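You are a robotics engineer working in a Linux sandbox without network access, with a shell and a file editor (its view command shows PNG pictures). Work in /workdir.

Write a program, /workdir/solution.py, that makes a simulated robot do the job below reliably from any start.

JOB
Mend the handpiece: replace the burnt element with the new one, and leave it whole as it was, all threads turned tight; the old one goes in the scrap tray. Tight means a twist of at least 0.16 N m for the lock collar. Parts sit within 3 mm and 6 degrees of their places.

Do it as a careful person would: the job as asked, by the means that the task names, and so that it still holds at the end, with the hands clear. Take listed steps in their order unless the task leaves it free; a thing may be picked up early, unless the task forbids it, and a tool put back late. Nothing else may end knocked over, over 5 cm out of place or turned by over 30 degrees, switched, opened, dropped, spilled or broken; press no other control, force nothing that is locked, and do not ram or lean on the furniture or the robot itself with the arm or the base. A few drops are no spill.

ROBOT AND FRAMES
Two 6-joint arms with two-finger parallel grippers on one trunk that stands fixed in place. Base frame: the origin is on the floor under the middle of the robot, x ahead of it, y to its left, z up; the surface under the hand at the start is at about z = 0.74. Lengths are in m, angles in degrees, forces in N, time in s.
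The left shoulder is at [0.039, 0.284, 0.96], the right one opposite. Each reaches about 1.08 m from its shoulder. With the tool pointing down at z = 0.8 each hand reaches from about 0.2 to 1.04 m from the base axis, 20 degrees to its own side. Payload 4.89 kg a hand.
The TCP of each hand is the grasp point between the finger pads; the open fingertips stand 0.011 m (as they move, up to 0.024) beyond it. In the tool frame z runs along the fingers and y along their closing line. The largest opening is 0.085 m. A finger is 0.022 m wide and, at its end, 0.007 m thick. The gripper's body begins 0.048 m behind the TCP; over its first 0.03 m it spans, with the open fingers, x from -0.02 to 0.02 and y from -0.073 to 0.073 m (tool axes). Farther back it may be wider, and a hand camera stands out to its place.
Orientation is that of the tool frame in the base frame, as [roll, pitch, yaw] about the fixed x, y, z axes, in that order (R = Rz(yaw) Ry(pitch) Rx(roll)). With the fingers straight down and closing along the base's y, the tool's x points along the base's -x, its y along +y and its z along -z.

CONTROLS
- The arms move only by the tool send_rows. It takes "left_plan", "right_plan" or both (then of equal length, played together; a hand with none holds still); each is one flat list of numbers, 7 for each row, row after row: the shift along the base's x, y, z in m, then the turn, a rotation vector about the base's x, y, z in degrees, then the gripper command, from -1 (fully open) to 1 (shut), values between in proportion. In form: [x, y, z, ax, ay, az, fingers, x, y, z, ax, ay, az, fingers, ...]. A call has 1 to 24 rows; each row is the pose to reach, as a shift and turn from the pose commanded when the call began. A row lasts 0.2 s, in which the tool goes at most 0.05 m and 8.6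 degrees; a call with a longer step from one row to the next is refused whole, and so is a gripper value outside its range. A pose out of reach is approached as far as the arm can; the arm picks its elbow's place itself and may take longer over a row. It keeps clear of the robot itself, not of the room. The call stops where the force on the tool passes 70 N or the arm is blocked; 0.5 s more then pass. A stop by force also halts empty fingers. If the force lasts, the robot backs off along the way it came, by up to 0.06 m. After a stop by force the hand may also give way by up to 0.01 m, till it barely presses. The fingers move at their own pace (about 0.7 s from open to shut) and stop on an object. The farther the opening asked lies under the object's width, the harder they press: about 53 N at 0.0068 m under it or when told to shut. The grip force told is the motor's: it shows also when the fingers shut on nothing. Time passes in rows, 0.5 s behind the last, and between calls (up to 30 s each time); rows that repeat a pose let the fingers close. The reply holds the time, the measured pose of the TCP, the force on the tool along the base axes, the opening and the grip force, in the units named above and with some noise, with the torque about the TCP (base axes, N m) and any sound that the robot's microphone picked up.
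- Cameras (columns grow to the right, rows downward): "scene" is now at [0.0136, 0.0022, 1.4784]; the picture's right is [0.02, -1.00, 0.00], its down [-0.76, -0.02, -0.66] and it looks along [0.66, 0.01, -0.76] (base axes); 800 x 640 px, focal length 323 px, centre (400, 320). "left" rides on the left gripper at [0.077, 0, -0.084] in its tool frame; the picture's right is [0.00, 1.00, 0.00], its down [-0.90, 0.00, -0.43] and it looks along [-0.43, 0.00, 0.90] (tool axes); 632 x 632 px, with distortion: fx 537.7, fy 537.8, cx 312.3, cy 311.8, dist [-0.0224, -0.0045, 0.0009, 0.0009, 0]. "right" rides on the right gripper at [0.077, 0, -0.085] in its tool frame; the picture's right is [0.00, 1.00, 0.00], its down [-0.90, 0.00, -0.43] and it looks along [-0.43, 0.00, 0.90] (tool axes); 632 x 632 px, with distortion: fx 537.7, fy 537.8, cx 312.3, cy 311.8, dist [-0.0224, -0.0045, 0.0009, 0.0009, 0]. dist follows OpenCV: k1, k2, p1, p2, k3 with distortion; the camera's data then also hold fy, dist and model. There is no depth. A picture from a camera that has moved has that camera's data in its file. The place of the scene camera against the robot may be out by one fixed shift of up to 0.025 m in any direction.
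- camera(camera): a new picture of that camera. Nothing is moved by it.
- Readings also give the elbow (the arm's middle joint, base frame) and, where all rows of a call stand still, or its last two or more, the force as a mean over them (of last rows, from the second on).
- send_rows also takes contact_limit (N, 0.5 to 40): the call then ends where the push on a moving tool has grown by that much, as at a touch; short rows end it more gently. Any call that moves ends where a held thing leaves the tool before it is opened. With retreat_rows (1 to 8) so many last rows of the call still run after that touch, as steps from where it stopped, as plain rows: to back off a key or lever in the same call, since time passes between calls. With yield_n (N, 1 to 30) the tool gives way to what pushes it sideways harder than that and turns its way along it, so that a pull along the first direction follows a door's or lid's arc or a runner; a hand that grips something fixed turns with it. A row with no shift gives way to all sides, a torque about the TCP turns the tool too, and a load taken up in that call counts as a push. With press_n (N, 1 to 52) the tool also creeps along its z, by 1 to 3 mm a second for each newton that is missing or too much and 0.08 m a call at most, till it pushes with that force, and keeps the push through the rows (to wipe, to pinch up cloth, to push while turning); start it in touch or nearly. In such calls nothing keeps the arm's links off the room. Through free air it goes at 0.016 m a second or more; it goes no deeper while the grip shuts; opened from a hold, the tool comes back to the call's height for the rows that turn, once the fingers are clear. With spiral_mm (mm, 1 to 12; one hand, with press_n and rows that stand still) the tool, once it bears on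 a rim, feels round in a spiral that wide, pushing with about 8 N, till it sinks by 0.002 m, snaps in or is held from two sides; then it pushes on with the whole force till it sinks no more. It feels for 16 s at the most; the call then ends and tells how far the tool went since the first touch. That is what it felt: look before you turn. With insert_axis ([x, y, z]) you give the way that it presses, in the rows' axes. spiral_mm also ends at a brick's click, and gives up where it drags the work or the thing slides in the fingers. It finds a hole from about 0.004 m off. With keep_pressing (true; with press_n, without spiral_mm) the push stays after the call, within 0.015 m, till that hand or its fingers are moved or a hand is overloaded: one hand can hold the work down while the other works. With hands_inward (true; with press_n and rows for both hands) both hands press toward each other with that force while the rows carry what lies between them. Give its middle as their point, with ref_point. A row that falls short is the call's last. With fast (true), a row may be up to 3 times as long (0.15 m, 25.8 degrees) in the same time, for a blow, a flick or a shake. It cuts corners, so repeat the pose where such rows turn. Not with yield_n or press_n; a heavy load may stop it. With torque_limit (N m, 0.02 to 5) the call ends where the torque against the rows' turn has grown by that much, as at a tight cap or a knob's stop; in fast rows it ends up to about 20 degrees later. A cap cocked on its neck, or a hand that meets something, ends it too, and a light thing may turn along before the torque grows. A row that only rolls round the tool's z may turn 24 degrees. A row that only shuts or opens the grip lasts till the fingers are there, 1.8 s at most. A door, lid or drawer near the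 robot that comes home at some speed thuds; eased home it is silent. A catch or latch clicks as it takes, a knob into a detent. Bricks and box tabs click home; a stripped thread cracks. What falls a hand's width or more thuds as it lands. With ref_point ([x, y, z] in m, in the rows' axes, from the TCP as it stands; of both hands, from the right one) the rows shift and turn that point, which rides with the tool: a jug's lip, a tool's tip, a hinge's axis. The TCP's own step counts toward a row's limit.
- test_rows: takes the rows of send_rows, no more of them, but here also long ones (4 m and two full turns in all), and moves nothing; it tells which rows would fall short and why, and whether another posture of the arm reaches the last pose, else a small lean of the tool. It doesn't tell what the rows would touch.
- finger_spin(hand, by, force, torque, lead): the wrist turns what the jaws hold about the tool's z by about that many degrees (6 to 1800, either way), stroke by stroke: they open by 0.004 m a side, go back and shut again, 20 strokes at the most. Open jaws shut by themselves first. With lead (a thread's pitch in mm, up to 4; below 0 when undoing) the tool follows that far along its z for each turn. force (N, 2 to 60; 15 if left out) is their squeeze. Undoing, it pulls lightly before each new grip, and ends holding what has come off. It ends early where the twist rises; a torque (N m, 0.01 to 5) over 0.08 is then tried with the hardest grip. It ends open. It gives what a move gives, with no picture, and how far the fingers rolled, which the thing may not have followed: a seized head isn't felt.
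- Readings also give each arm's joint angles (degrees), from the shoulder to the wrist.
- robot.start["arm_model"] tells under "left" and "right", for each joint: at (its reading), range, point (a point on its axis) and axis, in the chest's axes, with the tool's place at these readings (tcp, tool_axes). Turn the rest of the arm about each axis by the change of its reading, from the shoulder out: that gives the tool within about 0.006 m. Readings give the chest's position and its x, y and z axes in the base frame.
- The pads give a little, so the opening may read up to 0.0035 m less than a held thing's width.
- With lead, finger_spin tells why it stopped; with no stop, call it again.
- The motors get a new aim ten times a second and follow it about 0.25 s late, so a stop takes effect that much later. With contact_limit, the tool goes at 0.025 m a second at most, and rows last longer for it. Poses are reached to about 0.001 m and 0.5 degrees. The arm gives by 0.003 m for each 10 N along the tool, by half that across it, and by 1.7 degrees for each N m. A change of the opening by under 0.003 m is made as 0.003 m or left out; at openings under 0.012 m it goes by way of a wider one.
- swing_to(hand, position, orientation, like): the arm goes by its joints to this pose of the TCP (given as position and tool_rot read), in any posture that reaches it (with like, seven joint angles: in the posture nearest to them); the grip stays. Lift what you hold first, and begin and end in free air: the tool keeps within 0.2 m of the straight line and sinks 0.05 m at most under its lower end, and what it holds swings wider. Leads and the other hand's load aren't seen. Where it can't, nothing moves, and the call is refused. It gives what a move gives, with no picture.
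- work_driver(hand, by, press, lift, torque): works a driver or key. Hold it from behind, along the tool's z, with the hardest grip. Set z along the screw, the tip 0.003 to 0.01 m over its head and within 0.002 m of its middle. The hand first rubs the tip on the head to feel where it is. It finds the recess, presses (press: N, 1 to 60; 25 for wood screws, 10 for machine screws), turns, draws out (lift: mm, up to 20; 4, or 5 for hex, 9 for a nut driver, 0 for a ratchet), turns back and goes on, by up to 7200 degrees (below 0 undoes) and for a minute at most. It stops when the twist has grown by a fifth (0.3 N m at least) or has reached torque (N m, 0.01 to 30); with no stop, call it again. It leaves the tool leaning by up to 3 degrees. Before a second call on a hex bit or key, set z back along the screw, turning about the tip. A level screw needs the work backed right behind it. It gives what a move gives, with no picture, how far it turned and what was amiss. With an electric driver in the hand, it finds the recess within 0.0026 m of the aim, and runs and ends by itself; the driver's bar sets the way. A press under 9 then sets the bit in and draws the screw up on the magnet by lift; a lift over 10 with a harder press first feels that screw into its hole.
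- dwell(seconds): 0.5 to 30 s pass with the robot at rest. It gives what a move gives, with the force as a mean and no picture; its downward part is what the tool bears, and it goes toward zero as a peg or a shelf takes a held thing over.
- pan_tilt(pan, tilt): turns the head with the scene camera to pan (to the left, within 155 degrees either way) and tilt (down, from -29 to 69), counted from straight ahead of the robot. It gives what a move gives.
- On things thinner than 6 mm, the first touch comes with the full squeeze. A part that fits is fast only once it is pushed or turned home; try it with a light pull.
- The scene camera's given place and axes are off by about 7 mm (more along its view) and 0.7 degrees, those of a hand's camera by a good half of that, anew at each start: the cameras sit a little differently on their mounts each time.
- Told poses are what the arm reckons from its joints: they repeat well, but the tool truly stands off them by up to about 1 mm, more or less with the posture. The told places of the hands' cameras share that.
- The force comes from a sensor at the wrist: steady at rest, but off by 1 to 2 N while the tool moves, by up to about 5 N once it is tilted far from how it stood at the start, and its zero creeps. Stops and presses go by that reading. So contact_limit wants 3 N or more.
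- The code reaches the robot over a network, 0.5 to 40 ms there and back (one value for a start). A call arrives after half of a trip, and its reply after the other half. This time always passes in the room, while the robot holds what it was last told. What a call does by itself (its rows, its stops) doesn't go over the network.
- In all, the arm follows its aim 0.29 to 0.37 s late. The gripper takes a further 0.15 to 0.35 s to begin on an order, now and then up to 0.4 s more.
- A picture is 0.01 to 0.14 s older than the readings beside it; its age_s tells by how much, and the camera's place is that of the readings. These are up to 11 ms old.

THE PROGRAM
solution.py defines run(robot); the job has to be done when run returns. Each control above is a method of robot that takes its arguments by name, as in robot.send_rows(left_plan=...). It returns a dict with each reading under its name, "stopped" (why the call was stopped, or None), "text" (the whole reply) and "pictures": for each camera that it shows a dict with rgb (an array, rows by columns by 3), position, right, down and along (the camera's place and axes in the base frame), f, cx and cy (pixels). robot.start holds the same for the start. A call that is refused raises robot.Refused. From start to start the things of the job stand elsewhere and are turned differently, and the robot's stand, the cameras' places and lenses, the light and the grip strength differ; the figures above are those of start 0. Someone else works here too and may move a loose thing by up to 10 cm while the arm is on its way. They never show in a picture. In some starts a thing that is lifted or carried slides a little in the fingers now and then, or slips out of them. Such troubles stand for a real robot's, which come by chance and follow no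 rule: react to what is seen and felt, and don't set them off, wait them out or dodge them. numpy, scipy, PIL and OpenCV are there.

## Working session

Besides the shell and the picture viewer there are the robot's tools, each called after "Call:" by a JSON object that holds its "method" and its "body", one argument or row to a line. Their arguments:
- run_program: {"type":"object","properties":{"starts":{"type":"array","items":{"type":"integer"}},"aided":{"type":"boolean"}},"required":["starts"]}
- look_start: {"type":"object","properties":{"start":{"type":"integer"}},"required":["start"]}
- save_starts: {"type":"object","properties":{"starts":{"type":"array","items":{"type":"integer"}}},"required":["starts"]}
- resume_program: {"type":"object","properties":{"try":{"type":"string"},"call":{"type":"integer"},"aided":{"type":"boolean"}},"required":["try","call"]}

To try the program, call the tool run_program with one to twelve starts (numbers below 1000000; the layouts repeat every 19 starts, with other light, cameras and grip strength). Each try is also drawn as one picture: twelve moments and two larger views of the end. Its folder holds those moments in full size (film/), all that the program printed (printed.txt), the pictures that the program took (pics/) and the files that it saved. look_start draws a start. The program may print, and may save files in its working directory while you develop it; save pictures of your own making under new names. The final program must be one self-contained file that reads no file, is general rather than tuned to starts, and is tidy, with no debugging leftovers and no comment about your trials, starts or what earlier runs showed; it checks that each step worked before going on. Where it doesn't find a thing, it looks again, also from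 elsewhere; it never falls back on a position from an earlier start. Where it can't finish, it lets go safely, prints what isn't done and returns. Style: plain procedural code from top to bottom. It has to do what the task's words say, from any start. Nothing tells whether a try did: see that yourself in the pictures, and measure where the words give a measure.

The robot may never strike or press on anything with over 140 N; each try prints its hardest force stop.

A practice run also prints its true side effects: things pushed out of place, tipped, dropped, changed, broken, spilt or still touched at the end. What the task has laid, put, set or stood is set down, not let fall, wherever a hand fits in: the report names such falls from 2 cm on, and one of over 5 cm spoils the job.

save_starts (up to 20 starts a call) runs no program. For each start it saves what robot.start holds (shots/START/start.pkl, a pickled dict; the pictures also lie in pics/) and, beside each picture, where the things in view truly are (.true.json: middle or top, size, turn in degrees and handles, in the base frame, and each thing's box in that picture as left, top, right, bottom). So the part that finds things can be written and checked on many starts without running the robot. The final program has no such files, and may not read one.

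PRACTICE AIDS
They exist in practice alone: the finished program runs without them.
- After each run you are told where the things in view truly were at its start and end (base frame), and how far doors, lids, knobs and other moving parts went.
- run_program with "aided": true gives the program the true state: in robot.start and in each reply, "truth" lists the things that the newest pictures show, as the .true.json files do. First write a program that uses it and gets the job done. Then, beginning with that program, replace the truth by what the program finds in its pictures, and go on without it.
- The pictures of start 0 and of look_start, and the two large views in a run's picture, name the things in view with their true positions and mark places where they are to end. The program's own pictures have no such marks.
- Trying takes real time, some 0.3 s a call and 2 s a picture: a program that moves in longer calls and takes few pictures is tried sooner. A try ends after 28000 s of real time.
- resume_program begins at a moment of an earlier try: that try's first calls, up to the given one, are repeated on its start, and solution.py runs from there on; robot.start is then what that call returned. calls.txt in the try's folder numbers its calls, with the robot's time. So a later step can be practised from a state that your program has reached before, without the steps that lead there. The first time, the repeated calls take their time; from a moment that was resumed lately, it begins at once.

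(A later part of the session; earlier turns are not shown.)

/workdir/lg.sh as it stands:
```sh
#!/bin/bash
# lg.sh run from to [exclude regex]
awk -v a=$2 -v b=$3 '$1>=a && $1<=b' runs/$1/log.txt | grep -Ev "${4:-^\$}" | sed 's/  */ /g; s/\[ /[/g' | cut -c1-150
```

Call:
{"method": "run_program", "body": {
  "starts": [40,41,42,43,44,45,46,3,28,35],
  "aided": true
}}

```text
start 40: the program ran to its end; ended at 1685 s after 1043 calls; force stops 0; side effects: heater guide on the floor; picture: runs/037_start40/film.png
truly, at the start (base frame, m): steel barrel middle [0.569, -0.097, 0.902], turned -87.0 degrees; new element middle [0.565, -0.231, 0.779], turned -105.0 degrees; lock collar middle [0.569, -0.097, 0.865], turned -87.0 degrees; air nozzle middle [0.569, -0.097, 0.948], turned -87.0 degrees; scrap tray top [0.534, 0.094, 0.744], turned -67.0 degrees; spares tray middle [0.583, -0.287, 0.75], turned -105.0 degrees
truly, at the end (base frame, m): mica sleeve middle [0.569, -0.096, 0.889], turned -86.0 degrees; steel barrel middle [0.4, -0.004, 0.778], turned -86.0 degrees; new element middle [0.565, -0.231, 0.779], turned -105.0 degrees; lock collar middle [0.398, -0.188, 0.749], turned 36.0 degrees; air nozzle middle [0.4, -0.096, 0.76], turned -86.0 degrees; burnt element middle [0.569, -0.096, 0.889], turned -87.0 degrees; scrap tray top [0.534, 0.094, 0.744], turned -67.0 degrees; clamped handle middle [0.569, -0.097, 0.802], turned -87.0 degrees; spares tray middle [0.583, -0.287, 0.75], turned -105.0 degrees
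Trouble: the ring is not in the fingers.
Trouble: the ring is not in the fingers.
Trouble: the ring is not in the fingers.
Trouble: the ring is not in the fingers.
Trouble: the ring is not in the fingers.
Trouble: the ring is not in the fingers.
Trouble: the ring is not in the fingers.
Trouble: the ring is not in the fingers.
Trouble: the ring is not in the fingers.
Not done: taking the handpiece apart; laying the burnt element in the scrap tray; rebuilding the handpiece with the new element; the last look at the scrap tray.

start 41: the program ran to its end; ended at 1935 s after 1207 calls; force stops 0; side effects: none; picture: runs/037_start41/film.png
truly, at the start (base frame, m): steel barrel middle [0.582, -0.091, 0.902], turned -84.0 degrees; new element middle [0.567, -0.248, 0.779], turned -114.0 degrees; lock collar middle [0.582, -0.091, 0.865], turned -84.0 degrees; air nozzle middle [0.582, -0.091, 0.948], turned -84.0 degrees; scrap tray top [0.57, 0.11, 0.744], turned -86.0 degrees
truly, at the end (base frame, m): steel barrel middle [0.582, -0.091, 0.902], turned 45.0 degrees; lock collar middle [0.582, -0.091, 0.865], turned 46.0 degrees; air nozzle middle [0.582, -0.091, 0.948], turned -82.0 degrees; burnt element middle [0.569, 0.108, 0.752], turned -166.0 degrees; scrap tray top [0.57, 0.11, 0.744], turned -86.0 degrees; clamped handle middle [0.582, -0.091, 0.802], turned -84.0 degrees; spares tray middle [0.576, -0.307, 0.75], turned -114.0 degrees
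Trouble: the sleeve is not in the fingers.
Trouble: the new element is not in the fingers.
Trouble: something is in the way of the hand.
Trouble: something is in the way of the hand.
Trouble: the barrel is not in the fingers.
The handpiece is mended.

start 42: the program ran to its end; ended at 1829 s after 1082 calls; force stops 0; side effects: none; picture: runs/037_start42/film.png
truly, at the start (base frame, m): steel barrel middle [0.566, -0.124, 0.902], turned -89.0 degrees; new element middle [0.563, -0.286, 0.779], turned -105.0 degrees; lock collar middle [0.566, -0.124, 0.865], turned -89.0 degrees; air nozzle middle [0.566, -0.124, 0.948], turned -89.0 degrees; scrap tray top [0.546, 0.088, 0.744], turned -104.0 degrees; scrap tray middle [0.546, 0.088, 0.754], turned -104.0 degrees; spares tray middle [0.581, -0.342, 0.75], turned -105.0 degrees; screen cloth middle [0.563, 0.376, 0.761], its own corners [[0.666, 0.386, 0.746], [0.627, 0.404, 0.741], [0.476, 0.442, 0.741], [0.579, 0.273, 0.747]], 24% lying open
truly, at the end (base frame, m): steel barrel middle [0.566, -0.124, 0.902], turned 135.0 degrees; lock collar middle [0.566, -0.124, 0.865], turned 34.0 degrees; air nozzle middle [0.567, -0.124, 0.949], turned -89.0 degrees; burnt element middle [0.543, 0.09, 0.752], turned -29.0 degrees; scrap tray top [0.546, 0.088, 0.744], turned -104.0 degrees; clamped handle middle [0.566, -0.124, 0.802], turned -89.0 degrees; spares tray middle [0.581, -0.342, 0.75], turned -105.0 degrees
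Trouble: the new element is not in the fingers.
Trouble: the barrel is not in the fingers.
The handpiece is mended.

start 43: the program ran to its end; ended at 1946 s after 1188 calls; force stops 0; side effects: none; picture: runs/037_start43/film.png
truly, at the start (base frame, m): steel barrel middle [0.563, -0.035, 0.902], turned -86.0 degrees; new element middle [0.529, -0.198, 0.779], turned -68.0 degrees; lock collar middle [0.563, -0.035, 0.865], turned -86.0 degrees; air nozzle middle [0.563, -0.035, 0.948], turned -86.0 degrees; scrap tray top [0.564, 0.185, 0.744], turned -88.0 degrees; scrap tray middle [0.564, 0.185, 0.754], turned -88.0 degrees; spares tray middle [0.578, -0.233, 0.75], turned -68.0 degrees; handpiece leaflet middle [0.864, -0.213, 0.873], turned -73.0 degrees; clamped handle middle [0.563, -0.035, 0.802], turned -86.0 degrees
truly, at the end (base frame, m): guide ring middle [0.563, -0.035, 0.92], turned -85.0 degrees; steel barrel middle [0.563, -0.035, 0.902], turned -81.0 degrees; new element middle [0.563, -0.035, 0.889], turned -161.0 degrees; lock collar middle [0.563, -0.035, 0.865], turned 46.0 degrees; air nozzle middle [0.397, -0.028, 0.75], turned 168.0 degrees; burnt element middle [0.57, 0.186, 0.751], turned -165.0 degrees; scrap tray top [0.564, 0.185, 0.744], turned -88.0 degrees; clamped handle middle [0.563, -0.035, 0.802], turned -86.0 degrees; spares tray middle [0.578, -0.233, 0.75], turned -68.0 degrees
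Trouble: the nozzle is not in the fingers.
Trouble: the new element is not in the fingers.
Trouble: the hand can't get to where it should look.
Trouble: the hand can't get to its place.
Trouble: the hand can't get to its place.
Trouble: the hand can't get to its place.
Trouble: the new element sits askew in the fingers.
Trouble: the collar is not in the fingers.
Trouble: the nozzle is not in the fingers.
Not done: rebuilding the handpiece with the new element; the last look at the scrap tray.

start 44: the program ran to its end; ended at 1597 s after 962 calls; force stops 0; side effects: none; picture: runs/037_start44/film.png
truly, at the start (base frame, m): steel barrel middle [0.571, -0.108, 0.902], turned -95.0 degrees; new element middle [0.566, -0.277, 0.779], turned -125.0 degrees; lock collar middle [0.571, -0.108, 0.865], turned -95.0 degrees; air nozzle middle [0.571, -0.108, 0.948], turned -95.0 degrees; scrap tray top [0.562, 0.092, 0.744], turned -107.0 degrees; clamped handle middle [0.571, -0.108, 0.802], turned -95.0 degrees; spares tray middle [0.563, -0.337, 0.75], turned -125.0 degrees; scrap tray middle [0.562, 0.092, 0.754], turned -107.0 degrees
truly, at the end (base frame, m): steel barrel middle [0.572, -0.108, 0.902], turned -75.0 degrees; lock collar middle [0.571, -0.108, 0.865], turned 31.0 degrees; air nozzle middle [0.572, -0.107, 0.948], turned -96.0 degrees; burnt element middle [0.562, 0.091, 0.752], turned -29.0 degrees; scrap tray top [0.562, 0.092, 0.744], turned -107.0 degrees; clamped handle middle [0.571, -0.108, 0.802], turned -95.0 degrees; spares tray middle [0.563, -0.337, 0.75], turned -125.0 degrees
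Trouble: the barrel is not in the fingers.
Trouble: the new element is not in the fingers.
The handpiece is mended.

start 45: the program ran to its end; ended at 1462 s after 889 calls; force stops 0; side effects: none; picture: runs/037_start45/film.png
truly, at the start (base frame, m): steel barrel middle [0.571, -0.133, 0.902], turned -87.0 degrees; new element middle [0.561, -0.291, 0.779], turned -74.0 degrees; lock collar middle [0.571, -0.133, 0.865], turned -87.0 degrees; air nozzle middle [0.571, -0.133, 0.948], turned -87.0 degrees; scrap tray top [0.558, 0.05, 0.744], turned -91.0 degrees; scrap tray middle [0.558, 0.05, 0.754], turned -91.0 degrees; spares tray middle [0.606, -0.331, 0.75], turned -74.0 degrees; handpiece leaflet middle [0.891, -0.319, 0.873], turned -91.0 degrees; clamped handle middle [0.571, -0.133, 0.802], turned -87.0 degrees; screen cloth middle [0.555, 0.367, 0.761], its own corners [[0.657, 0.38, 0.746], [0.618, 0.397, 0.741], [0.467, 0.431, 0.741], [0.574, 0.264, 0.747]], 24% lying open
truly, at the end (base frame, m): steel barrel middle [0.571, -0.132, 0.902], turned -87.0 degrees; lock collar middle [0.571, -0.133, 0.865], turned 37.0 degrees; air nozzle middle [0.571, -0.132, 0.948], turned -87.0 degrees; burnt element middle [0.559, 0.052, 0.752], turned -165.0 degrees; scrap tray top [0.558, 0.05, 0.744], turned -91.0 degrees; clamped handle middle [0.571, -0.133, 0.802], turned -87.0 degrees; spares tray middle [0.606, -0.331, 0.75], turned -74.0 degrees
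Trouble: the sleeve is not in the fingers.
Trouble: the sleeve is not in the fingers.
The handpiece is mended.

start 46: the program ran to its end; ended at 2234 s after 1416 calls; force stops 0; side effects: none; picture: runs/037_start46/film.png
truly, at the start (base frame, m): steel barrel middle [0.601, 0.062, 0.902], turned -83.0 degrees; new element middle [0.586, -0.112, 0.779], turned -107.0 degrees; lock collar middle [0.601, 0.062, 0.865], turned -83.0 degrees; air nozzle middle [0.601, 0.062, 0.948], turned -83.0 degrees; scrap tray top [0.577, 0.237, 0.744], turned -99.0 degrees; scrap tray middle [0.577, 0.237, 0.754], turned -99.0 degrees
truly, at the end (base frame, m): steel barrel middle [0.601, 0.062, 0.902], turned -138.0 degrees; lock collar middle [0.601, 0.062, 0.865], turned 67.0 degrees; air nozzle middle [0.601, 0.062, 0.948], turned -15.0 degrees; burnt element middle [0.576, 0.235, 0.752], turned -136.0 degrees; scrap tray top [0.577, 0.238, 0.744], turned -99.0 degrees; clamped handle middle [0.601, 0.062, 0.802], turned -83.0 degrees; spares tray middle [0.603, -0.169, 0.75], turned -107.0 degrees
Trouble: the barrel is not in the fingers.
Trouble: the new element is not in the fingers.
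Trouble: something is in the way of the hand.
Trouble: the new element is not in the fingers.
Trouble: the new element sits askew in the fingers.
Trouble: the collar is not in the fingers.
Trouble: the nozzle is not in the fingers.
The handpiece is mended.

start 3: the program ran to its end; ended at 1117 s after 764 calls; force stops 0; side effects: none; picture: runs/037_start3/film.png
truly, at the start (base frame, m): steel barrel middle [0.582, -0.091, 0.902], turned -84.0 degrees; new element middle [0.567, -0.248, 0.779], turned -114.0 degrees; lock collar middle [0.582, -0.091, 0.865], turned -84.0 degrees; air nozzle middle [0.582, -0.091, 0.948], turned -84.0 degrees; scrap tray top [0.57, 0.11, 0.744], turned -86.0 degrees; scrap tray middle [0.57, 0.11, 0.754], turned -86.0 degrees; clamped handle middle [0.582, -0.091, 0.802], turned -84.0 degrees; spares tray middle [0.576, -0.307, 0.75], turned -114.0 degrees
truly, at the end (base frame, m): mica sleeve middle [0.551, 0.209, 0.75], turned -53.0 degrees; guide ring middle [0.412, -0.238, 0.746], turned -86.0 degrees; steel barrel middle [0.413, 0.011, 0.778], turned -86.0 degrees; new element middle [0.787, -0.188, 0.748], turned -173.0 degrees; lock collar middle [0.416, -0.146, 0.749], turned 43.0 degrees; air nozzle middle [0.412, -0.079, 0.76], turned -81.0 degrees; burnt element middle [0.567, 0.109, 0.752], turned -15.0 degrees; scrap tray top [0.57, 0.11, 0.744], turned -86.0 degrees; clamped handle middle [0.582, -0.091, 0.802], turned -84.0 degrees; spares tray middle [0.576, -0.307, 0.75], turned -114.0 degrees
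Trouble: the collar is not in the fingers.
Trouble: the sleeve is not in the fingers.
Trouble: the new element is not in the fingers.
Trouble: something is in the way of the hand.
Trouble: something is in the way of the hand.
Trouble: something is in the way of the hand.
Trouble: something is in the way of the hand.
Trouble: something is in the way of the hand.
Trouble: something is in the way of the hand.
Not done: rebuilding the handpiece with the new element; the last look at the scrap tray.

start 28: the program ran to its end; ended at 1887 s after 1178 calls; force stops 0; side effects: none; picture: runs/037_start28/film.png
truly, at the start (base frame, m): steel barrel middle [0.558, -0.015, 0.902], turned -93.0 degrees; new element middle [0.504, -0.184, 0.779], turned -103.0 degrees; lock collar middle [0.558, -0.015, 0.865], turned -93.0 degrees; air nozzle middle [0.558, -0.015, 0.948], turned -93.0 degrees; scrap tray top [0.583, 0.201, 0.744], turned -108.0 degrees; scrap tray middle [0.583, 0.201, 0.754], turned -108.0 degrees; spares tray middle [0.523, -0.24, 0.75], turned -103.0 degrees
truly, at the end (base frame, m): steel barrel middle [0.558, -0.015, 0.902], turned -98.0 degrees; lock collar middle [0.558, -0.015, 0.865], turned 36.0 degrees; air nozzle middle [0.559, -0.015, 0.949], turned -78.0 degrees; burnt element middle [0.584, 0.2, 0.752], turned -180.0 degrees; scrap tray top [0.583, 0.201, 0.744], turned -108.0 degrees; clamped handle middle [0.558, -0.015, 0.802], turned -93.0 degrees; spares tray middle [0.523, -0.24, 0.75], turned -103.0 degrees
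Trouble: the nozzle is not in the fingers.
Trouble: the ring is not in the fingers.
Trouble: the new element is not in the fingers.
Trouble: the new element does not go into its place.
Trouble: the sleeve is not in the fingers.
The handpiece is mended.

start 35: the program ran to its end; ended at 1201 s after 808 calls; force stops 0; side effects: none; picture: runs/037_start35/film.png
truly, at the start (base frame, m): steel barrel middle [0.572, -0.112, 0.902], turned -97.0 degrees; new element middle [0.525, -0.266, 0.779], turned -82.0 degrees; lock collar middle [0.572, -0.112, 0.865], turned -97.0 degrees; air nozzle middle [0.572, -0.112, 0.948], turned -97.0 degrees; scrap tray top [0.62, 0.082, 0.744], turned -80.0 degrees; spares tray middle [0.564, -0.311, 0.75], turned -82.0 degrees; scrap tray middle [0.62, 0.082, 0.754], turned -80.0 degrees; clamped handle middle [0.572, -0.112, 0.802], turned -97.0 degrees; grey barrel plug middle [0.469, -0.571, 0.745], turned 83.0 degrees; screen cloth middle [0.635, 0.385, 0.761], its own corners [[0.738, 0.381, 0.746], [0.702, 0.404, 0.741], [0.559, 0.462, 0.741], [0.638, 0.28, 0.747]], 24% lying open; red banana plug middle [0.463, -0.59, 0.745], turned 83.0 degrees
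truly, at the end (base frame, m): mica sleeve middle [0.402, -0.273, 0.765], turned -57.0 degrees; guide ring middle [0.402, 0.001, 0.746], turned -96.0 degrees; steel barrel middle [0.4, -0.182, 0.778], turned -97.0 degrees; new element middle [0.576, -0.263, 0.752], turned 68.0 degrees; lock collar middle [0.4, -0.091, 0.749], turned 22.0 degrees; air nozzle middle [0.478, -0.136, 0.751], turned -7.0 degrees; burnt element middle [0.624, 0.083, 0.752], turned -150.0 degrees; scrap tray top [0.62, 0.082, 0.744], turned -80.0 degrees; clamped handle middle [0.572, -0.112, 0.802], turned -97.0 degrees; spares tray middle [0.564, -0.311, 0.75], turned -82.0 degrees
Trouble: the nozzle is not in the fingers.
Trouble: the new element is not in the fingers.
Trouble: something is in the way of the hand.
Trouble: something is in the way of the hand.
Trouble: something is in the way of the hand.
Trouble: something is in the way of the hand.
Trouble: something is in the way of the hand.
Trouble: something is in the way of the hand.
Trouble: something is in the way of the hand.
Not done: rebuilding the handpiece with the new element; the last look at the scrap tray.
```

```bash
cd /workdir && for s in 3 35; do echo == $s; grep -n -E 'DROP|STOCK|TROUBLE|choice|PLAN' runs/037_start$s/log.txt | tail -22 | cut -d: -f2- | cut -c1-160; done
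```

```text
== 3
322 choice 0.112 [(-45, 0)] 0
326 DROP ('sleeve', 0) [-170.15  192.65  252.2 ]
327 TROUBLE the sleeve is not in the fingers
362 STOCK sleeve missing [] true [-30.51 300.44  10.1 ] 90 believed [-31.13 299.35   9.99] 89
391 choice 4.725 [(0, 60)] 0
408 choice 0.723 [(75, -31)] 0
463 choice 0.0 [(0, 0)] 0
474 DROP ('new element', 1) [  9.96 -52.44 205.77]
475 TROUBLE the new element is not in the fingers
505 STOCK new element missing [] true [204.49 -96.56   7.1 ] 91 believed [203.65 -97.24   5.24] 92
526 choice 1144.422 [(-82, 60)] 0
530 TROUBLE something is in the way of the hand
572 choice 1160.41 [(-81, 60)] 0
576 TROUBLE something is in the way of the hand
618 choice 1173.891 [(-81, 60)] 0
622 TROUBLE something is in the way of the hand
664 choice 1187.035 [(-81, 60)] 0
668 TROUBLE something is in the way of the hand
710 choice 1197.661 [(-81, 60)] 0
714 TROUBLE something is in the way of the hand
756 choice 1213.428 [(-81, 60)] 0
760 TROUBLE something is in the way of the hand
== 35
277 choice 0.0 [(0, 0)] 0
310 choice 0.112 [(45, 0)] 0
346 choice 4.725 [(0, 60)] 0
363 choice 0.687 [(-60, -31)] 0
418 choice 0.0 [(0, 0)] 0
428 DROP ('new element', 1) [ -46.57 -153.92  152.2 ]
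429 TROUBLE the new element is not in the fingers
464 STOCK new element missing [] true [   3.75 -150.99   12.  ] 91 believed [   4.45 -151.82   11.23] 91
491 choice 32.078 [(157, 30)] 0
496 TROUBLE something is in the way of the hand
543 choice 36.077 [(157, -30)] 0
548 TROUBLE something is in the way of the hand
595 choice 41.943 [(-22, 30)] 0
600 TROUBLE something is in the way of the hand
647 choice 42.659 [(-113, 0)] 0
651 TROUBLE something is in the way of the hand
697 choice 42.273 [(68, 0)] 0
702 TROUBLE something is in the way of the hand
748 choice 44.746 [(157, 30)] 0
753 TROUBLE something is in the way of the hand
800 choice 45.598 [(-113, 0)] 0
805 TROUBLE something is in the way of the hand
```

```bash
cd /workdir && for s in 43 40; do echo == $s; grep -n -E 'DROP|STOCK|TROUBLE|PLAN' runs/037_start$s/log.txt | head -24 | cut -d: -f2- | cut -c1-160; done; cat ana.py | head -40; cat sv.py
```

```text
== 43
4 PLAN {('collar', 1): 0.25844465350126045, ('nozzle', 0): 0.21300248479296374, ('new element', 1): 0.19153019569520321}
105 DROP ('nozzle', 0) [-169.39    0.    240.08]
106 TROUBLE the nozzle is not in the fingers
141 STOCK nozzle missing [] true [-81.01 -25.89  10.  ] 109 believed [-80.44 -26.95  10.25] 108
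430 DROP ('new element', 1) [ -22.09 -127.1   205.93]
431 TROUBLE the new element is not in the fingers
466 STOCK new element missing [] true [  12.99 -216.89   12.  ] 91 believed [  13.   -217.94   11.46] 91
559 TROUBLE the hand can't get to where it should look
563 TROUBLE the hand can't get to its place
567 TROUBLE the hand can't get to its place
571 TROUBLE the hand can't get to its place
629 TROUBLE the new element sits askew in the fingers
898 DROP ('collar', 1) [-131.14   -0.32  265.77]
899 TROUBLE the collar is not in the fingers
934 STOCK collar missing [] true [-128.01    2.11  245.  ] 8 believed [ -91.1  -118.92    9.79] 180
1183 TROUBLE the nozzle is not in the fingers
== 40
4 PLAN {('sleeve', 1): 0.06267080508842698, ('ring', 0): 0.1984203582305608}
247 DROP ('ring', 0) [-119.27 -125.12  245.09]
248 TROUBLE the ring is not in the fingers
331 STOCK ring missing ['ring'] true [-358.95  -60.19 -733.8 ] 180 believed
347 TROUBLE the ring is not in the fingers
430 STOCK ring missing ['ring'] true [-358.95  -60.19 -733.8 ] 180 believed
446 TROUBLE the ring is not in the fingers
529 STOCK ring missing ['ring'] true [-358.95  -60.19 -733.8 ] 180 believed
545 TROUBLE the ring is not in the fingers
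628 STOCK ring missing ['ring'] true [-358.95  -60.19 -733.8 ] 180 believed
644 TROUBLE the ring is not in the fingers
727 STOCK ring missing ['ring'] true [-358.95  -60.19 -733.8 ] 180 believed
743 TROUBLE the ring is not in the fingers
826 STOCK ring missing ['ring'] true [-358.95  -60.19 -733.8 ] 180 believed
842 TROUBLE the ring is not in the fingers
925 STOCK ring missing ['ring'] true [-358.95  -60.19 -733.8 ] 180 believed
941 TROUBLE the ring is not in the fingers
1024 STOCK ring missing ['ring'] true [-358.95  -60.19 -733.8 ] 180 believed
1040 TROUBLE the ring is not in the fingers
import json,sys,numpy as np
from scipy.spatial.transform import Rotation as Rot
PARTS=['air nozzle','lock collar','steel barrel','guide ring','mica sleeve','burnt element','new element']
def load(run): return [json.loads(l) for l in open(f'runs/{run}/rec.jsonl')]
def line(c,names=()):
    r=c['r']; s=f"{c['n']} {c['call'][:6]}"
    kw=c['kw']
    for k,v in kw.items():
        if 'plan' in k: s+=f" {k[0]}{v[0]}({v[1]*1e3:.1f},{v[2]*1e3:.1f},{v[3]*1e3:.1f}|{v[6]:.0f})"
        else: s+=f" {k[:5]}={v}"
    if 'right_position' in r:
        s+=f" t{r['clock']:.0f} {r['right_position']} {r['right_tool_rot']} F{r['right_force']} Tz{r['right_torque'][2]} o{r['right_opening']*1e3:.1f} g{r['right_finger_force']:.0f}".replace(', ',',')
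    s+=' '+' '.join(e[:150].split('; the commanded')[0].replace('the force on the tool changed by as much as was asked','touch').replace(' (right hand)','') for e in r['extra'] if e!='taken')
    for t in r.get('truth',[]):
        if any(n in t['name'] for n in names) and 'centre' in t: s+=f" <{t['name'].split()[-1][:4]} {t['centre']} y{t.get('yaw')} t{t.get('tilt')}>".replace(', ',',')
    return s
if __name__=='__main__':
    L=load(sys.argv[1]); a,b=int(sys.argv[2]),int(sys.argv[3])
    for c in L[a:b+1]: print(line(c,sys.argv[4:]))
import sys
from off import *
ims=[]
for a in sys.argv[1:]:
    run,lo,hi=a.split(':')
    for v in views_of(run,lo=int(lo),hi=int(hi)):
        im=cv2.resize(cv2.imread(v['file'])[::-1,::-1],(420,420)); cv2.putText(im,f"{run[4:]} {v['n']}",(5,410),0,0.6,(255,255,0),2); ims.append(im)
sheet('v/a.png',ims,3)
```

```bash
cd /workdir && python ana.py 037_start43 545 580 | cut -c1-260; ./lg.sh 037_start43 466 640 'peak|follow'; ./lg.sh 037_start43 890 1190 'peak|follow|grip collar|found' | head -50
```

```text
545 send_r r2(0.1,0.1,-1.7|0) t854 [0.4115,0.16,0.8334] [-179.9,-61.0,-150.1] F[0.7,0.0,2.0] Tz-0.06 o12.9 g20 
546 send_r r24(0.0,0.0,-26.4|0) conta=3 t860 [0.4121,0.1601,0.8066] [-179.9,-61.0,-150.1] F[0.6,-0.2,2.2] Tz-0.03 o12.9 g20 
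547 send_r r24(0.0,0.0,-26.4|0) conta=3 t863 [0.412,0.16,0.7929] [-179.9,-61.0,-150.1] F[1.2,-0.5,3.1] Tz-0.13 o12.9 g20 stopped in row 15: touch
548 send_r r6(0.0,0.0,0.0|0) t866 [0.412,0.16,0.7929] [-179.9,-61.0,-150.1] F[1.0,-0.7,2.7] Tz-0.13 o25.3 g0 
549 send_r r5(0.0,0.0,50.0|0) t867 [0.4123,0.1605,0.843] [-179.9,-61.0,-150.1] F[0.8,0.6,1.1] Tz0.02 o25.3 g0 
550 test_r r24(-17.8,-10.5,12.1|81) right hand would fall short: row 2, 3, 4, 5, 6, 7 (row 2: joint 3 at its end (1 is at the shoulder); short by 0.012 m and 0.0 degrees; another posture
551 test_r r24(-30.5,-32.1,12.1|81) right hand would fall short: row 2, 3, 4, 5, 6, 7 (row 2: joint 3 at its end (1 is at the shoulder); short by 0.012 m and 0.0 degrees; another posture
552 test_r r24(-43.1,-53.7,12.1|81) right hand would fall short: row 2, 3, 4, 5, 6, 7 (row 2: joint 3 at its end (1 is at the shoulder); short by 0.012 m and 0.0 degrees; another posture
553 test_r r24(-55.8,-75.2,12.1|81) right hand would fall short: row 2, 3, 4, 5, 6, 7 (row 2: joint 3 at its end (1 is at the shoulder); short by 0.012 m and 0.0 degrees; another posture
554 test_r r24(-68.4,-96.8,12.1|81) right hand would fall short: row 2, 3, 4, 5, 6, 7 (row 2: joint 3 at its end (1 is at the shoulder); short by 0.012 m and 0.0 degrees; another posture
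555 test_r r24(-81.1,-118.3,12.1|81) right hand would fall short: row 2, 3, 4, 5, 6, 7 (row 2: joint 3 at its end (1 is at the shoulder); short by 0.012 m and 0.0 degrees; another posture
556 test_r r24(-93.7,-139.9,12.1|81) right hand would fall short: row 2, 3, 4, 5, 6, 7 (row 2: joint 3 at its end (1 is at the shoulder); short by 0.012 m and 0.0 degrees; another posture
557 test_r r24(-106.4,-161.5,12.1|81) right hand would fall short: row 2, 3, 4, 5, 6, 7 (row 2: joint 3 at its end (1 is at the shoulder); short by 0.012 m and 0.0 degrees; another posture
558 test_r r24(-119.1,-183.0,12.1|81) right hand would fall short: row 2, 3, 4, 5, 6, 7 (row 2: joint 3 at its end (1 is at the shoulder); short by 0.012 m and 0.0 degrees; another posture
559 test_r r24(-131.7,-204.6,12.1|81) right hand would fall short: row 2, 3, 4, 5, 6, 7 (row 2: joint 3 at its end (1 is at the shoulder); short by 0.012 m and 0.0 degrees; another posture
560 send_r r6(0.0,0.0,0.0|0) t870 [0.4123,0.1605,0.843] [-179.9,-61.0,-150.1] F[1.1,0.7,1.1] Tz0.01 o37.3 g0 
561 send_r r9(0.0,0.0,157.0|0) t871 [0.4107,0.159,0.8823] [179.9,-60.6,-150.1] F[1.2,0.2,0.8] Tz-0.06 o37.3 g0 
562 send_r r7(1.6,1.5,117.7|0) t872 [0.4092,0.158,0.8917] [179.9,-60.6,-150.1] F[0.6,-0.2,1.5] Tz-0.1 o37.3 g0 
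563 send_r r7(3.1,2.5,108.3|0) t873 [0.4092,0.1569,0.8999] [179.9,-60.5,-150.1] F[0.9,-0.5,2.1] Tz-0.12 o37.3 g0 
564 send_r r6(0.0,0.0,0.0|0) t875 [0.4093,0.1568,0.9007] [179.8,-60.4,-150.1] F[0.7,-0.5,2.2] Tz-0.11 o49.2 g0 
565 send_r r7(0.0,0.0,100.1|0) t876 [0.4077,0.1552,0.9169] [179.7,-60.2,-150.0] F[0.4,0.2,2.2] Tz-0.01 o49.2 g0 
566 send_r r6(1.5,1.7,83.1|0) t877 [0.4074,0.1539,0.9241] [179.6,-60.1,-150.0] F[0.3,0.3,1.7] Tz0.0 o49.2 g0 
567 send_r r5(1.8,3.0,75.9|0) t878 [0.4062,0.153,0.9336] [179.5,-60.0,-150.0] F[0.5,0.1,2.2] Tz-0.04 o49.2 g0 
568 send_r r6(0.0,0.0,0.0|0) t880 [0.4062,0.1531,0.9336] [179.5,-60.0,-150.0] F[0.9,-0.2,2.3] Tz-0.09 o61.2 g0 
569 send_r r5(0.0,0.0,66.4|0) t881 [0.4051,0.1519,0.9419] [179.5,-59.9,-150.0] F[0.2,0.1,2.3] Tz-0.03 o61.2 g0 
570 send_r r4(1.1,1.1,58.1|0) t882 [0.4047,0.1508,0.9511] [179.3,-59.6,-150.0] F[1.3,-0.2,2.0] Tz-0.12 o61.2 g0 
571 send_r r4(1.5,2.2,48.9|0) t883 [0.4035,0.1494,0.9585] [179.3,-59.5,-150.0] F[1.1,-0.7,2.0] Tz-0.14 o61.2 g0 
572 send_r r6(0.0,0.0,0.0|0) t885 [0.4036,0.1495,0.9586] [179.3,-59.5,-150.0] F[1.0,-0.9,2.3] Tz-0.16 o73.1 g0 
573 send_r r4(0.0,0.0,41.5|0) t886 [0.4024,0.1484,0.9659] [179.3,-59.5,-150.0] F[1.1,-0.3,2.2] Tz-0.11 o73.1 g0 
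574 test_r r12(60.8,15.8,80.2|-28) every row is in reach
575 send_r r9(0.0,0.0,0.0|-0) t888 [0.4026,0.1487,0.966] [179.7,0.3,-150.6] F[0.7,-0.2,0.6] Tz-0.02 o85.1 g0 
576 send_r r2(0.6,0.4,23.8|-0) t889 [0.4034,0.149,0.9899] [-179.8,0.1,-150.6] F[-0.1,-0.6,0.8] Tz-0.03 o85.1 g0 
577 send_r r6(60.8,15.8,80.2|-29) t891 [0.4639,0.1652,1.0702] [-179.7,-20.3,180.0] F[0.3,-1.4,1.7] Tz-0.09 o85.1 g0 
578 camera camer=right 
579 test_r r6(0.0,-200.1,-0.1|-0) every row is in reach
580 send_r r8(0.0,-200.1,-0.1|-0) t893 [0.4644,-0.0354,1.0697] [179.9,-20.3,-179.9] F[0.9,-0.6,1.3] Tz-0.07 o85.1 g0 
466 found new element 0.697 [559.28 -222.89 752.26] [0.51 -0.86 -0.02] 0 0.996
466 STOCK new element missing [] true [12.99 -216.89 12. ] 91 believed [13. -217.94 11.46] 91
492 spot new element 0.702 [559.37 -223.13 752.27] [0.51 -0.86 -0.02]
493 choice 34.339 [(120, -30)] 0
500 grip new element 13.1 14.7 [-0.6, 0.5, 0.8]
503 choice 7.879 [(30, -30), (30, 30)] 0
511 set new element 0.268
530 spot new element 0.7 [424.74 168.33 747.86] [-0.86 -0.51 -0.02]
531 choice 7.668 [(30, 30)] 0
538 grip new element 12.9 15.0 [0.3, 0.4, 0.4]
540 choice 0.001 [(30, -61)] 0
547 set new element -0.172
559 TROUBLE the hand can't get to where it should look
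563 TROUBLE the hand can't get to its place
567 TROUBLE the hand can't get to its place
571 TROUBLE the hand can't get to its place
593 tray [563.28 184.45 744. ] 0.011
593 spot burnt element 0.809 [563.16 220.21 748.56] [0.22 -0.98 -0.02]
593 spot new element 0.648 [394.37 147.99 740.01] [0. -0. 1.]
593 spot sleeve 0.59 [394.21 -218.06 740.03] [0. -0. 1.]
593 spot ring 0.593 [393.9 57.51 739.84] [0. 0. 1.]
593 spot barrel 0.777 [394.21 -125.76 739.82] [0. 0. 1.]
593 spot collar 0.637 [394.95 -34.25 739.64] [0. 0. 1.]
593 spot nozzle 0.699 [464.82 -57.47 754.24] [0.93 -0.2 -0.32]
618 spot new element 0.55 [395.13 149.43 740. ] [-0. 0. 1.]
619 choice 0.0 [(0, 0)] 0
625 grip new element 13.1 20.1 [-0.1, -0.5, 1.3]
629 hold new element 0.286 0.061
629 TROUBLE the new element sits askew in the fingers
631 choice 0.0 [(0, 0)] 0
635 set new element -0.111
898 DROP ('collar', 1) [-131.14 -0.32 265.77]
899 TROUBLE the collar is not in the fingers
919 tray [563.28 184.45 744. ] 0.011
919 spot burnt element 0.747 [563.34 219.91 748.87] [0.22 -0.98 -0.01]
919 spot nozzle 0.674 [464.47 -56.84 754.23] [0.93 -0.23 -0.28]
934 STOCK collar missing [] true [-128.01 2.11 245. ] 8 believed [-91.1 -118.92 9.79] 180
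960 spot collar 0.606 [472.88 -154.08 759.05] [-0. -0. -1.]
961 choice 11.97 [(-15, 30)] 0
971 choice 5.437 [(-105, -60), (-105, 45)] 0
978 set collar -0.798
998 spot collar 0.697 [390.15 -43.94 761.02] [0.25 0.97 0. ]
999 choice 5.208 [(-105, 45)] 0
1008 choice 0.038 [(-120, -45)] 0
1015 set collar 0.049
1035 spot collar 0.734 [394. -34.9 740.48] [-0. -0. 1.]
1036 choice 0.0 [(0, 0)] 0
1046 hold collar 0.624 1.406
1052 lowered collar [0.09 0.51 8.08] [0.0, -1.0, 0.3]
1056 pressed collar -0.4 -0.4 0.0 1
1085 stiff 1060.8
1096 tight -0.02 [0.12 0.13 0.16 0.17 0.19 0.23 0.27]
1107 offset collar 0.633 [-0.3 -0.08 0.65]
1133 spot nozzle 0.675 [465.09 -57.66 756.12] [0.93 -0.21 -0.3 ]
1134 choice 11.427 [(167, -30)] 0
1142 grip nozzle 26.9 19.5 [-0.2, -0.8, 0.6]
1148 choice 7.517 [(90, -29), (-90, -60)] 3
1155 set nozzle -0.038
1174 spot nozzle 0.688 [393.15 -16.3 756.64] [0.02 -0.95 -0.3 ]
1175 choice 7.395 [(-89, -60)] 0
1182 grip nozzle 26.9 18.9 [2.6, 0.0, 1.9]
1183 TROUBLE the nozzle is not in the fingers
```

```bash
cd /workdir && python sv.py 037_start35:465:492 037_start3:506:526 && python ana.py 037_start35 493 496 | cut -c1-220;  python ana.py 037_start35 648 651 | cut -c1-220
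```

```text
493 send_r r21(2.0,-0.7,-0.0|157) t766 [0.5786,-0.2642,0.9789] [179.9,0.1,-22.9] F[0.4,-0.7,0.3] Tz0.03 o24.8 g0 
494 send_r r5(0.0,-0.1,0.0|0) t767 [0.5791,-0.2644,0.9788] [-180.0,29.8,-22.8] F[-0.5,-1.9,-1.2] Tz-0.07 o24.8 g0 
495 send_r r7(-0.1,-0.1,-178.3|-0) t769 [0.5785,-0.2647,0.8003] [179.9,29.9,-22.9] F[-0.1,-2.2,-0.8] Tz-0.07 o24.8 g0 
496 send_r r11(0.0,0.0,-23.9|0) conta=4 t771 [0.5787,-0.2644,0.7859] [-180.0,29.8,-22.8] F[0.5,-1.6,-0.8] Tz0.0 o24.8 g0 stopped in row 8: touch
648 send_r r4(0.0,0.0,67.9|0) t974 [0.5768,-0.2636,0.9233] [179.8,-0.2,-179.8] F[-0.2,0.0,-0.3] Tz0.0 o85.2 g0 
649 send_r r16(-0.2,0.3,-0.1|-113) t977 [0.5772,-0.2636,0.9231] [-179.8,0.2,67.3] F[0.0,0.1,0.1] Tz0.04 o85.2 g0 
650 send_r r6(-0.1,0.1,-128.5|0) t979 [0.5775,-0.2634,0.7946] [-179.8,0.1,67.3] F[-0.3,-0.1,0.2] Tz0.05 o85.2 g0 
651 send_r r13(0.0,0.0,-29.6|0) conta=4 t982 [0.5771,-0.2635,0.7664] [-179.7,0.2,67.3] F[0.0,-0.1,0.5] Tz0.05 o85.2 g0 stopped in row 13: touch
```

View /workdir/v/a.png

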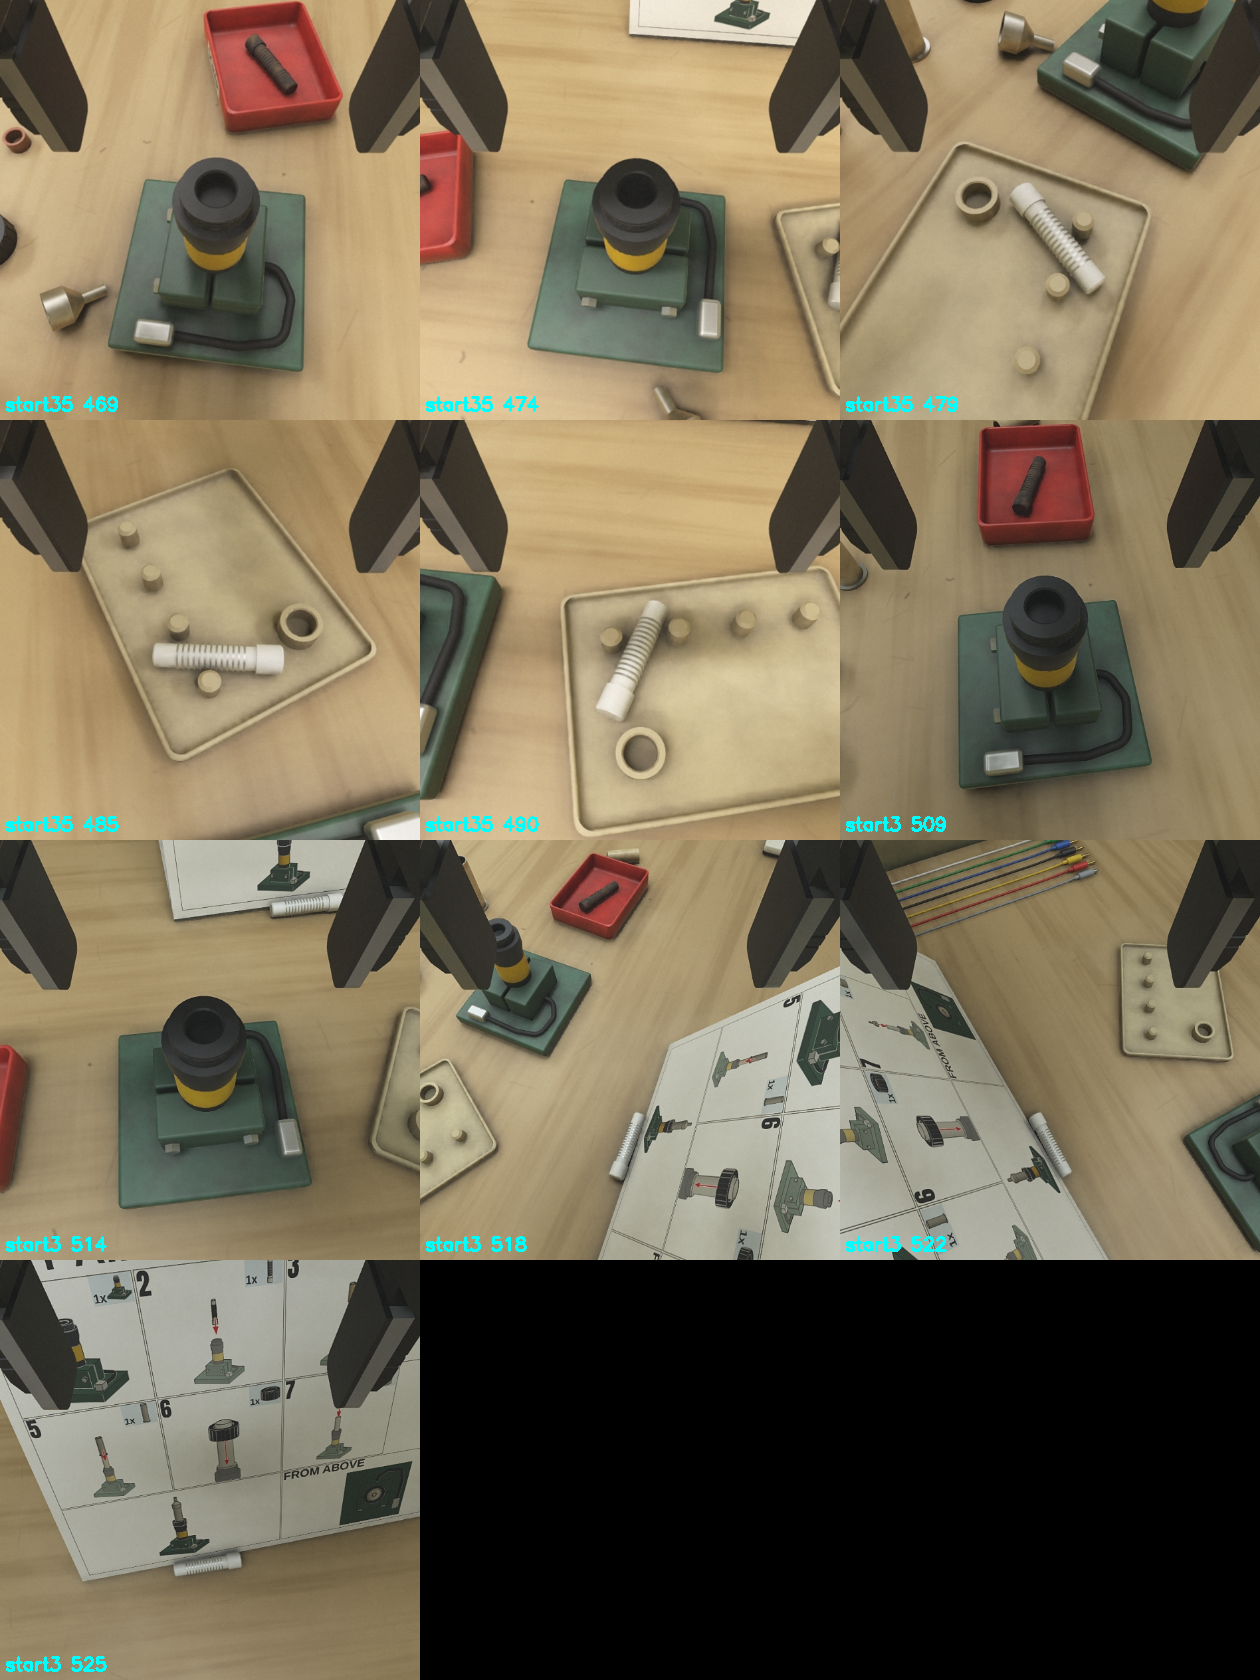

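```bash
cd /workdir && cat ed.py && cat t16.py | head -60 && cat off.py | head -50 && grep -n "def level_grid" -A6 src/b_vision.py && grep -n "def tip_length" -A4 src/b_vision.py && grep -n "def tool_frame" -A6 src/b_vision.py; grep -h leaflet -A12 shots/3/pics/*scene.true.json | tr -d ' \n' | cut -c1-400
```

```text
def edit(path):
    global s,cur
    cur=path; s=open(path).read()
def rep(a,b):
    global s
    assert s.count(a)==1,(s.count(a),a)
    s=s.replace(a,b); open(cur,'w').write(s)
def between(a,b): return s[s.index(a):s.index(b,s.index(a)) if b else None]
from off import *
import time
run='027_start32'; job=job_of(run); V=views_of(run,lo=27,hi=50)[:6]; map_bench(job,V); find_tray(job,V); job.blocked=[]; job.fitted=ORDER[:5]
job.loose={'collar':(np.array([.445,-.116,.74]),UP),'ring':(np.array([.445,.154,.74]),UP),'barrel':(np.array([.442,.064,.74]),UP)}
job.held='nozzle'; job.foot_in_hand=np.array([0,0,0.025]); job.axis_in_hand=-UP
def show(a,t,b,u):
    job.aim,job.tool=np.array(a),t; t0=time.time()
    print([((p*1e3).round().tolist(),round(yaw_of(f)),round(np.degrees(np.arcsin(-f[2,0])))) for p,f in route(job,np.array(b),u)],round(time.time()-t0,2))
show([.445,-.026,.79],tool_frame(-45,-60),[.445,-.02,.80],tool_frame(90,42))
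show([.445,-.026,.79],tool_frame(0,30),[.445,-.02,.80],tool_frame(-90,-60))
show([.445,-.226,.79],tool_frame(0,0),[.445,-.02,.80],tool_frame(0,0))
show(job.base+[0,0,.237],tool_frame(0,0),[.445,-.02,.80],tool_frame(0,0))
import glob,json,cv2,numpy as np
from scipy.spatial.transform import Rotation
for f in sorted(glob.glob('/workdir/src/*.py')): exec(compile(open(f).read(),f,'exec'))
def views_of(run,cam='right',lo=0,hi=1e9):
    L=[json.loads(l) for l in open(f'runs/{run}/rec.jsonl')]
    files=sorted(glob.glob(f'runs/{run}/pics/*_{cam}.png'),key=lambda f:int(f.split('/')[-1].split('_')[0]))
    n=sum(1 for c in L[1:] if cam in c['r']['pics']); files=files[-n:]
    out=[];k=-1
    for c in L:
        if 'right_position' in c['r']: r=c['r']
        if c['n'] and cam in c['r']['pics']:
            k+=1
            if not lo<=c['n']<=hi: continue
            f=files[k]; p=json.load(open(f[:-4]+'.json')); p['rgb']=cv2.imread(f)[:,:,::-1]
            v=make_view(p,np.array(r[cam+'_position']),Rotation.from_euler('xyz',r[cam+'_tool_rot'],degrees=True).as_matrix(),r[cam+'_opening']) if cam!='scene' else make_view(p)
            v['n']=c['n']; v['file']=f; v['grip']=r['right_finger_force']; v['truth']={t['name']:t for t in c['r'].get('truth',[]) if 'centre' in t}
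            out.append(v)
    return out
def draw(v,mount,shape,foot,frame,size=500,pad=25):
    _,px,_=outline_in(v,mount,shape,foot,frame,2.0)
    im=cv2.imread(v['file'])
    if not len(px): return cv2.resize(im,(size,size))
    c=(px.min(0)+px.max(0))/2; h=(px.max(0)-px.min(0)).max()/2+pad; s=size/2/h
    M=np.array([[-s,0,size/2+s*c[0]],[0,-s,size/2+s*c[1]]])
    im=cv2.warpAffine(im,M,(size,size),flags=cv2.INTER_CUBIC); im=(255*(im/255)**0.7).astype(np.uint8)
    for p in px@M[:,:2].T+M[:,2]: cv2.circle(im,tuple(int(round(x*4)) for x in p),3,(255,0,255),-1,cv2.LINE_AA,2)
    return im
def sheet(out,ims,cols=4):
    ims=list(ims)
    while len(ims)%cols: ims.append(ims[0]*0)
    cv2.imwrite(out,np.vstack([np.hstack(ims[i:i+cols]) for i in range(0,len(ims),cols)]))
np.set_printoptions(precision=2,suppress=True,linewidth=200)
from types import SimpleNamespace
def note(*a): pass
def job_of(run):
    l=[l for l in open(f'runs/{run}/log.txt') if 'calibrated' in l][-1]; m,b=[np.array(eval('['+x)) for x in l.split('[')[1:]]
    return SimpleNamespace(mount=m,base=b,middle=b,grid=level_grid(b+[-0.04,0,0],0.34,0.46,CELL),loose={},fitted=["burnt element"]+ORDER[1:])
42:def level_grid(centre, half_x, half_y, step):
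43-    x, y = np.meshgrid(np.arange(-half_x, half_x, step), np.arange(-half_y, half_y, step), indexing="ij")
44-    return centre + np.stack([x, y, 0 * x], -1)
45-
46-
47-def level_distance(points, point):
48-    return np.linalg.norm((points - point)[..., :2], axis=-1)
23:def tip_length(opening):
24-    """How far the fingertips stand beyond the TCP."""
25-    return float(np.interp(opening, [0, 0.025, 0.042, 0.06, 0.085], [0.024, 0.0237, 0.0222, 0.019, 0.011]))
26-
27-
28:def tool_frame(yaw, tilt=0.0):
29-    """Fingers down and camera toward the robot, then tilted forward about the closing line and turned by yaw."""
30-    return turn_about(UP, yaw) @ turn_about([0, 1, 0], -tilt) @ np.diag([-1.0, 1.0, -1.0])
31-
32-
33-def yaw_of(tool):
34-    """The yaw of a tool frame, within the range that the wrist covers."""
```

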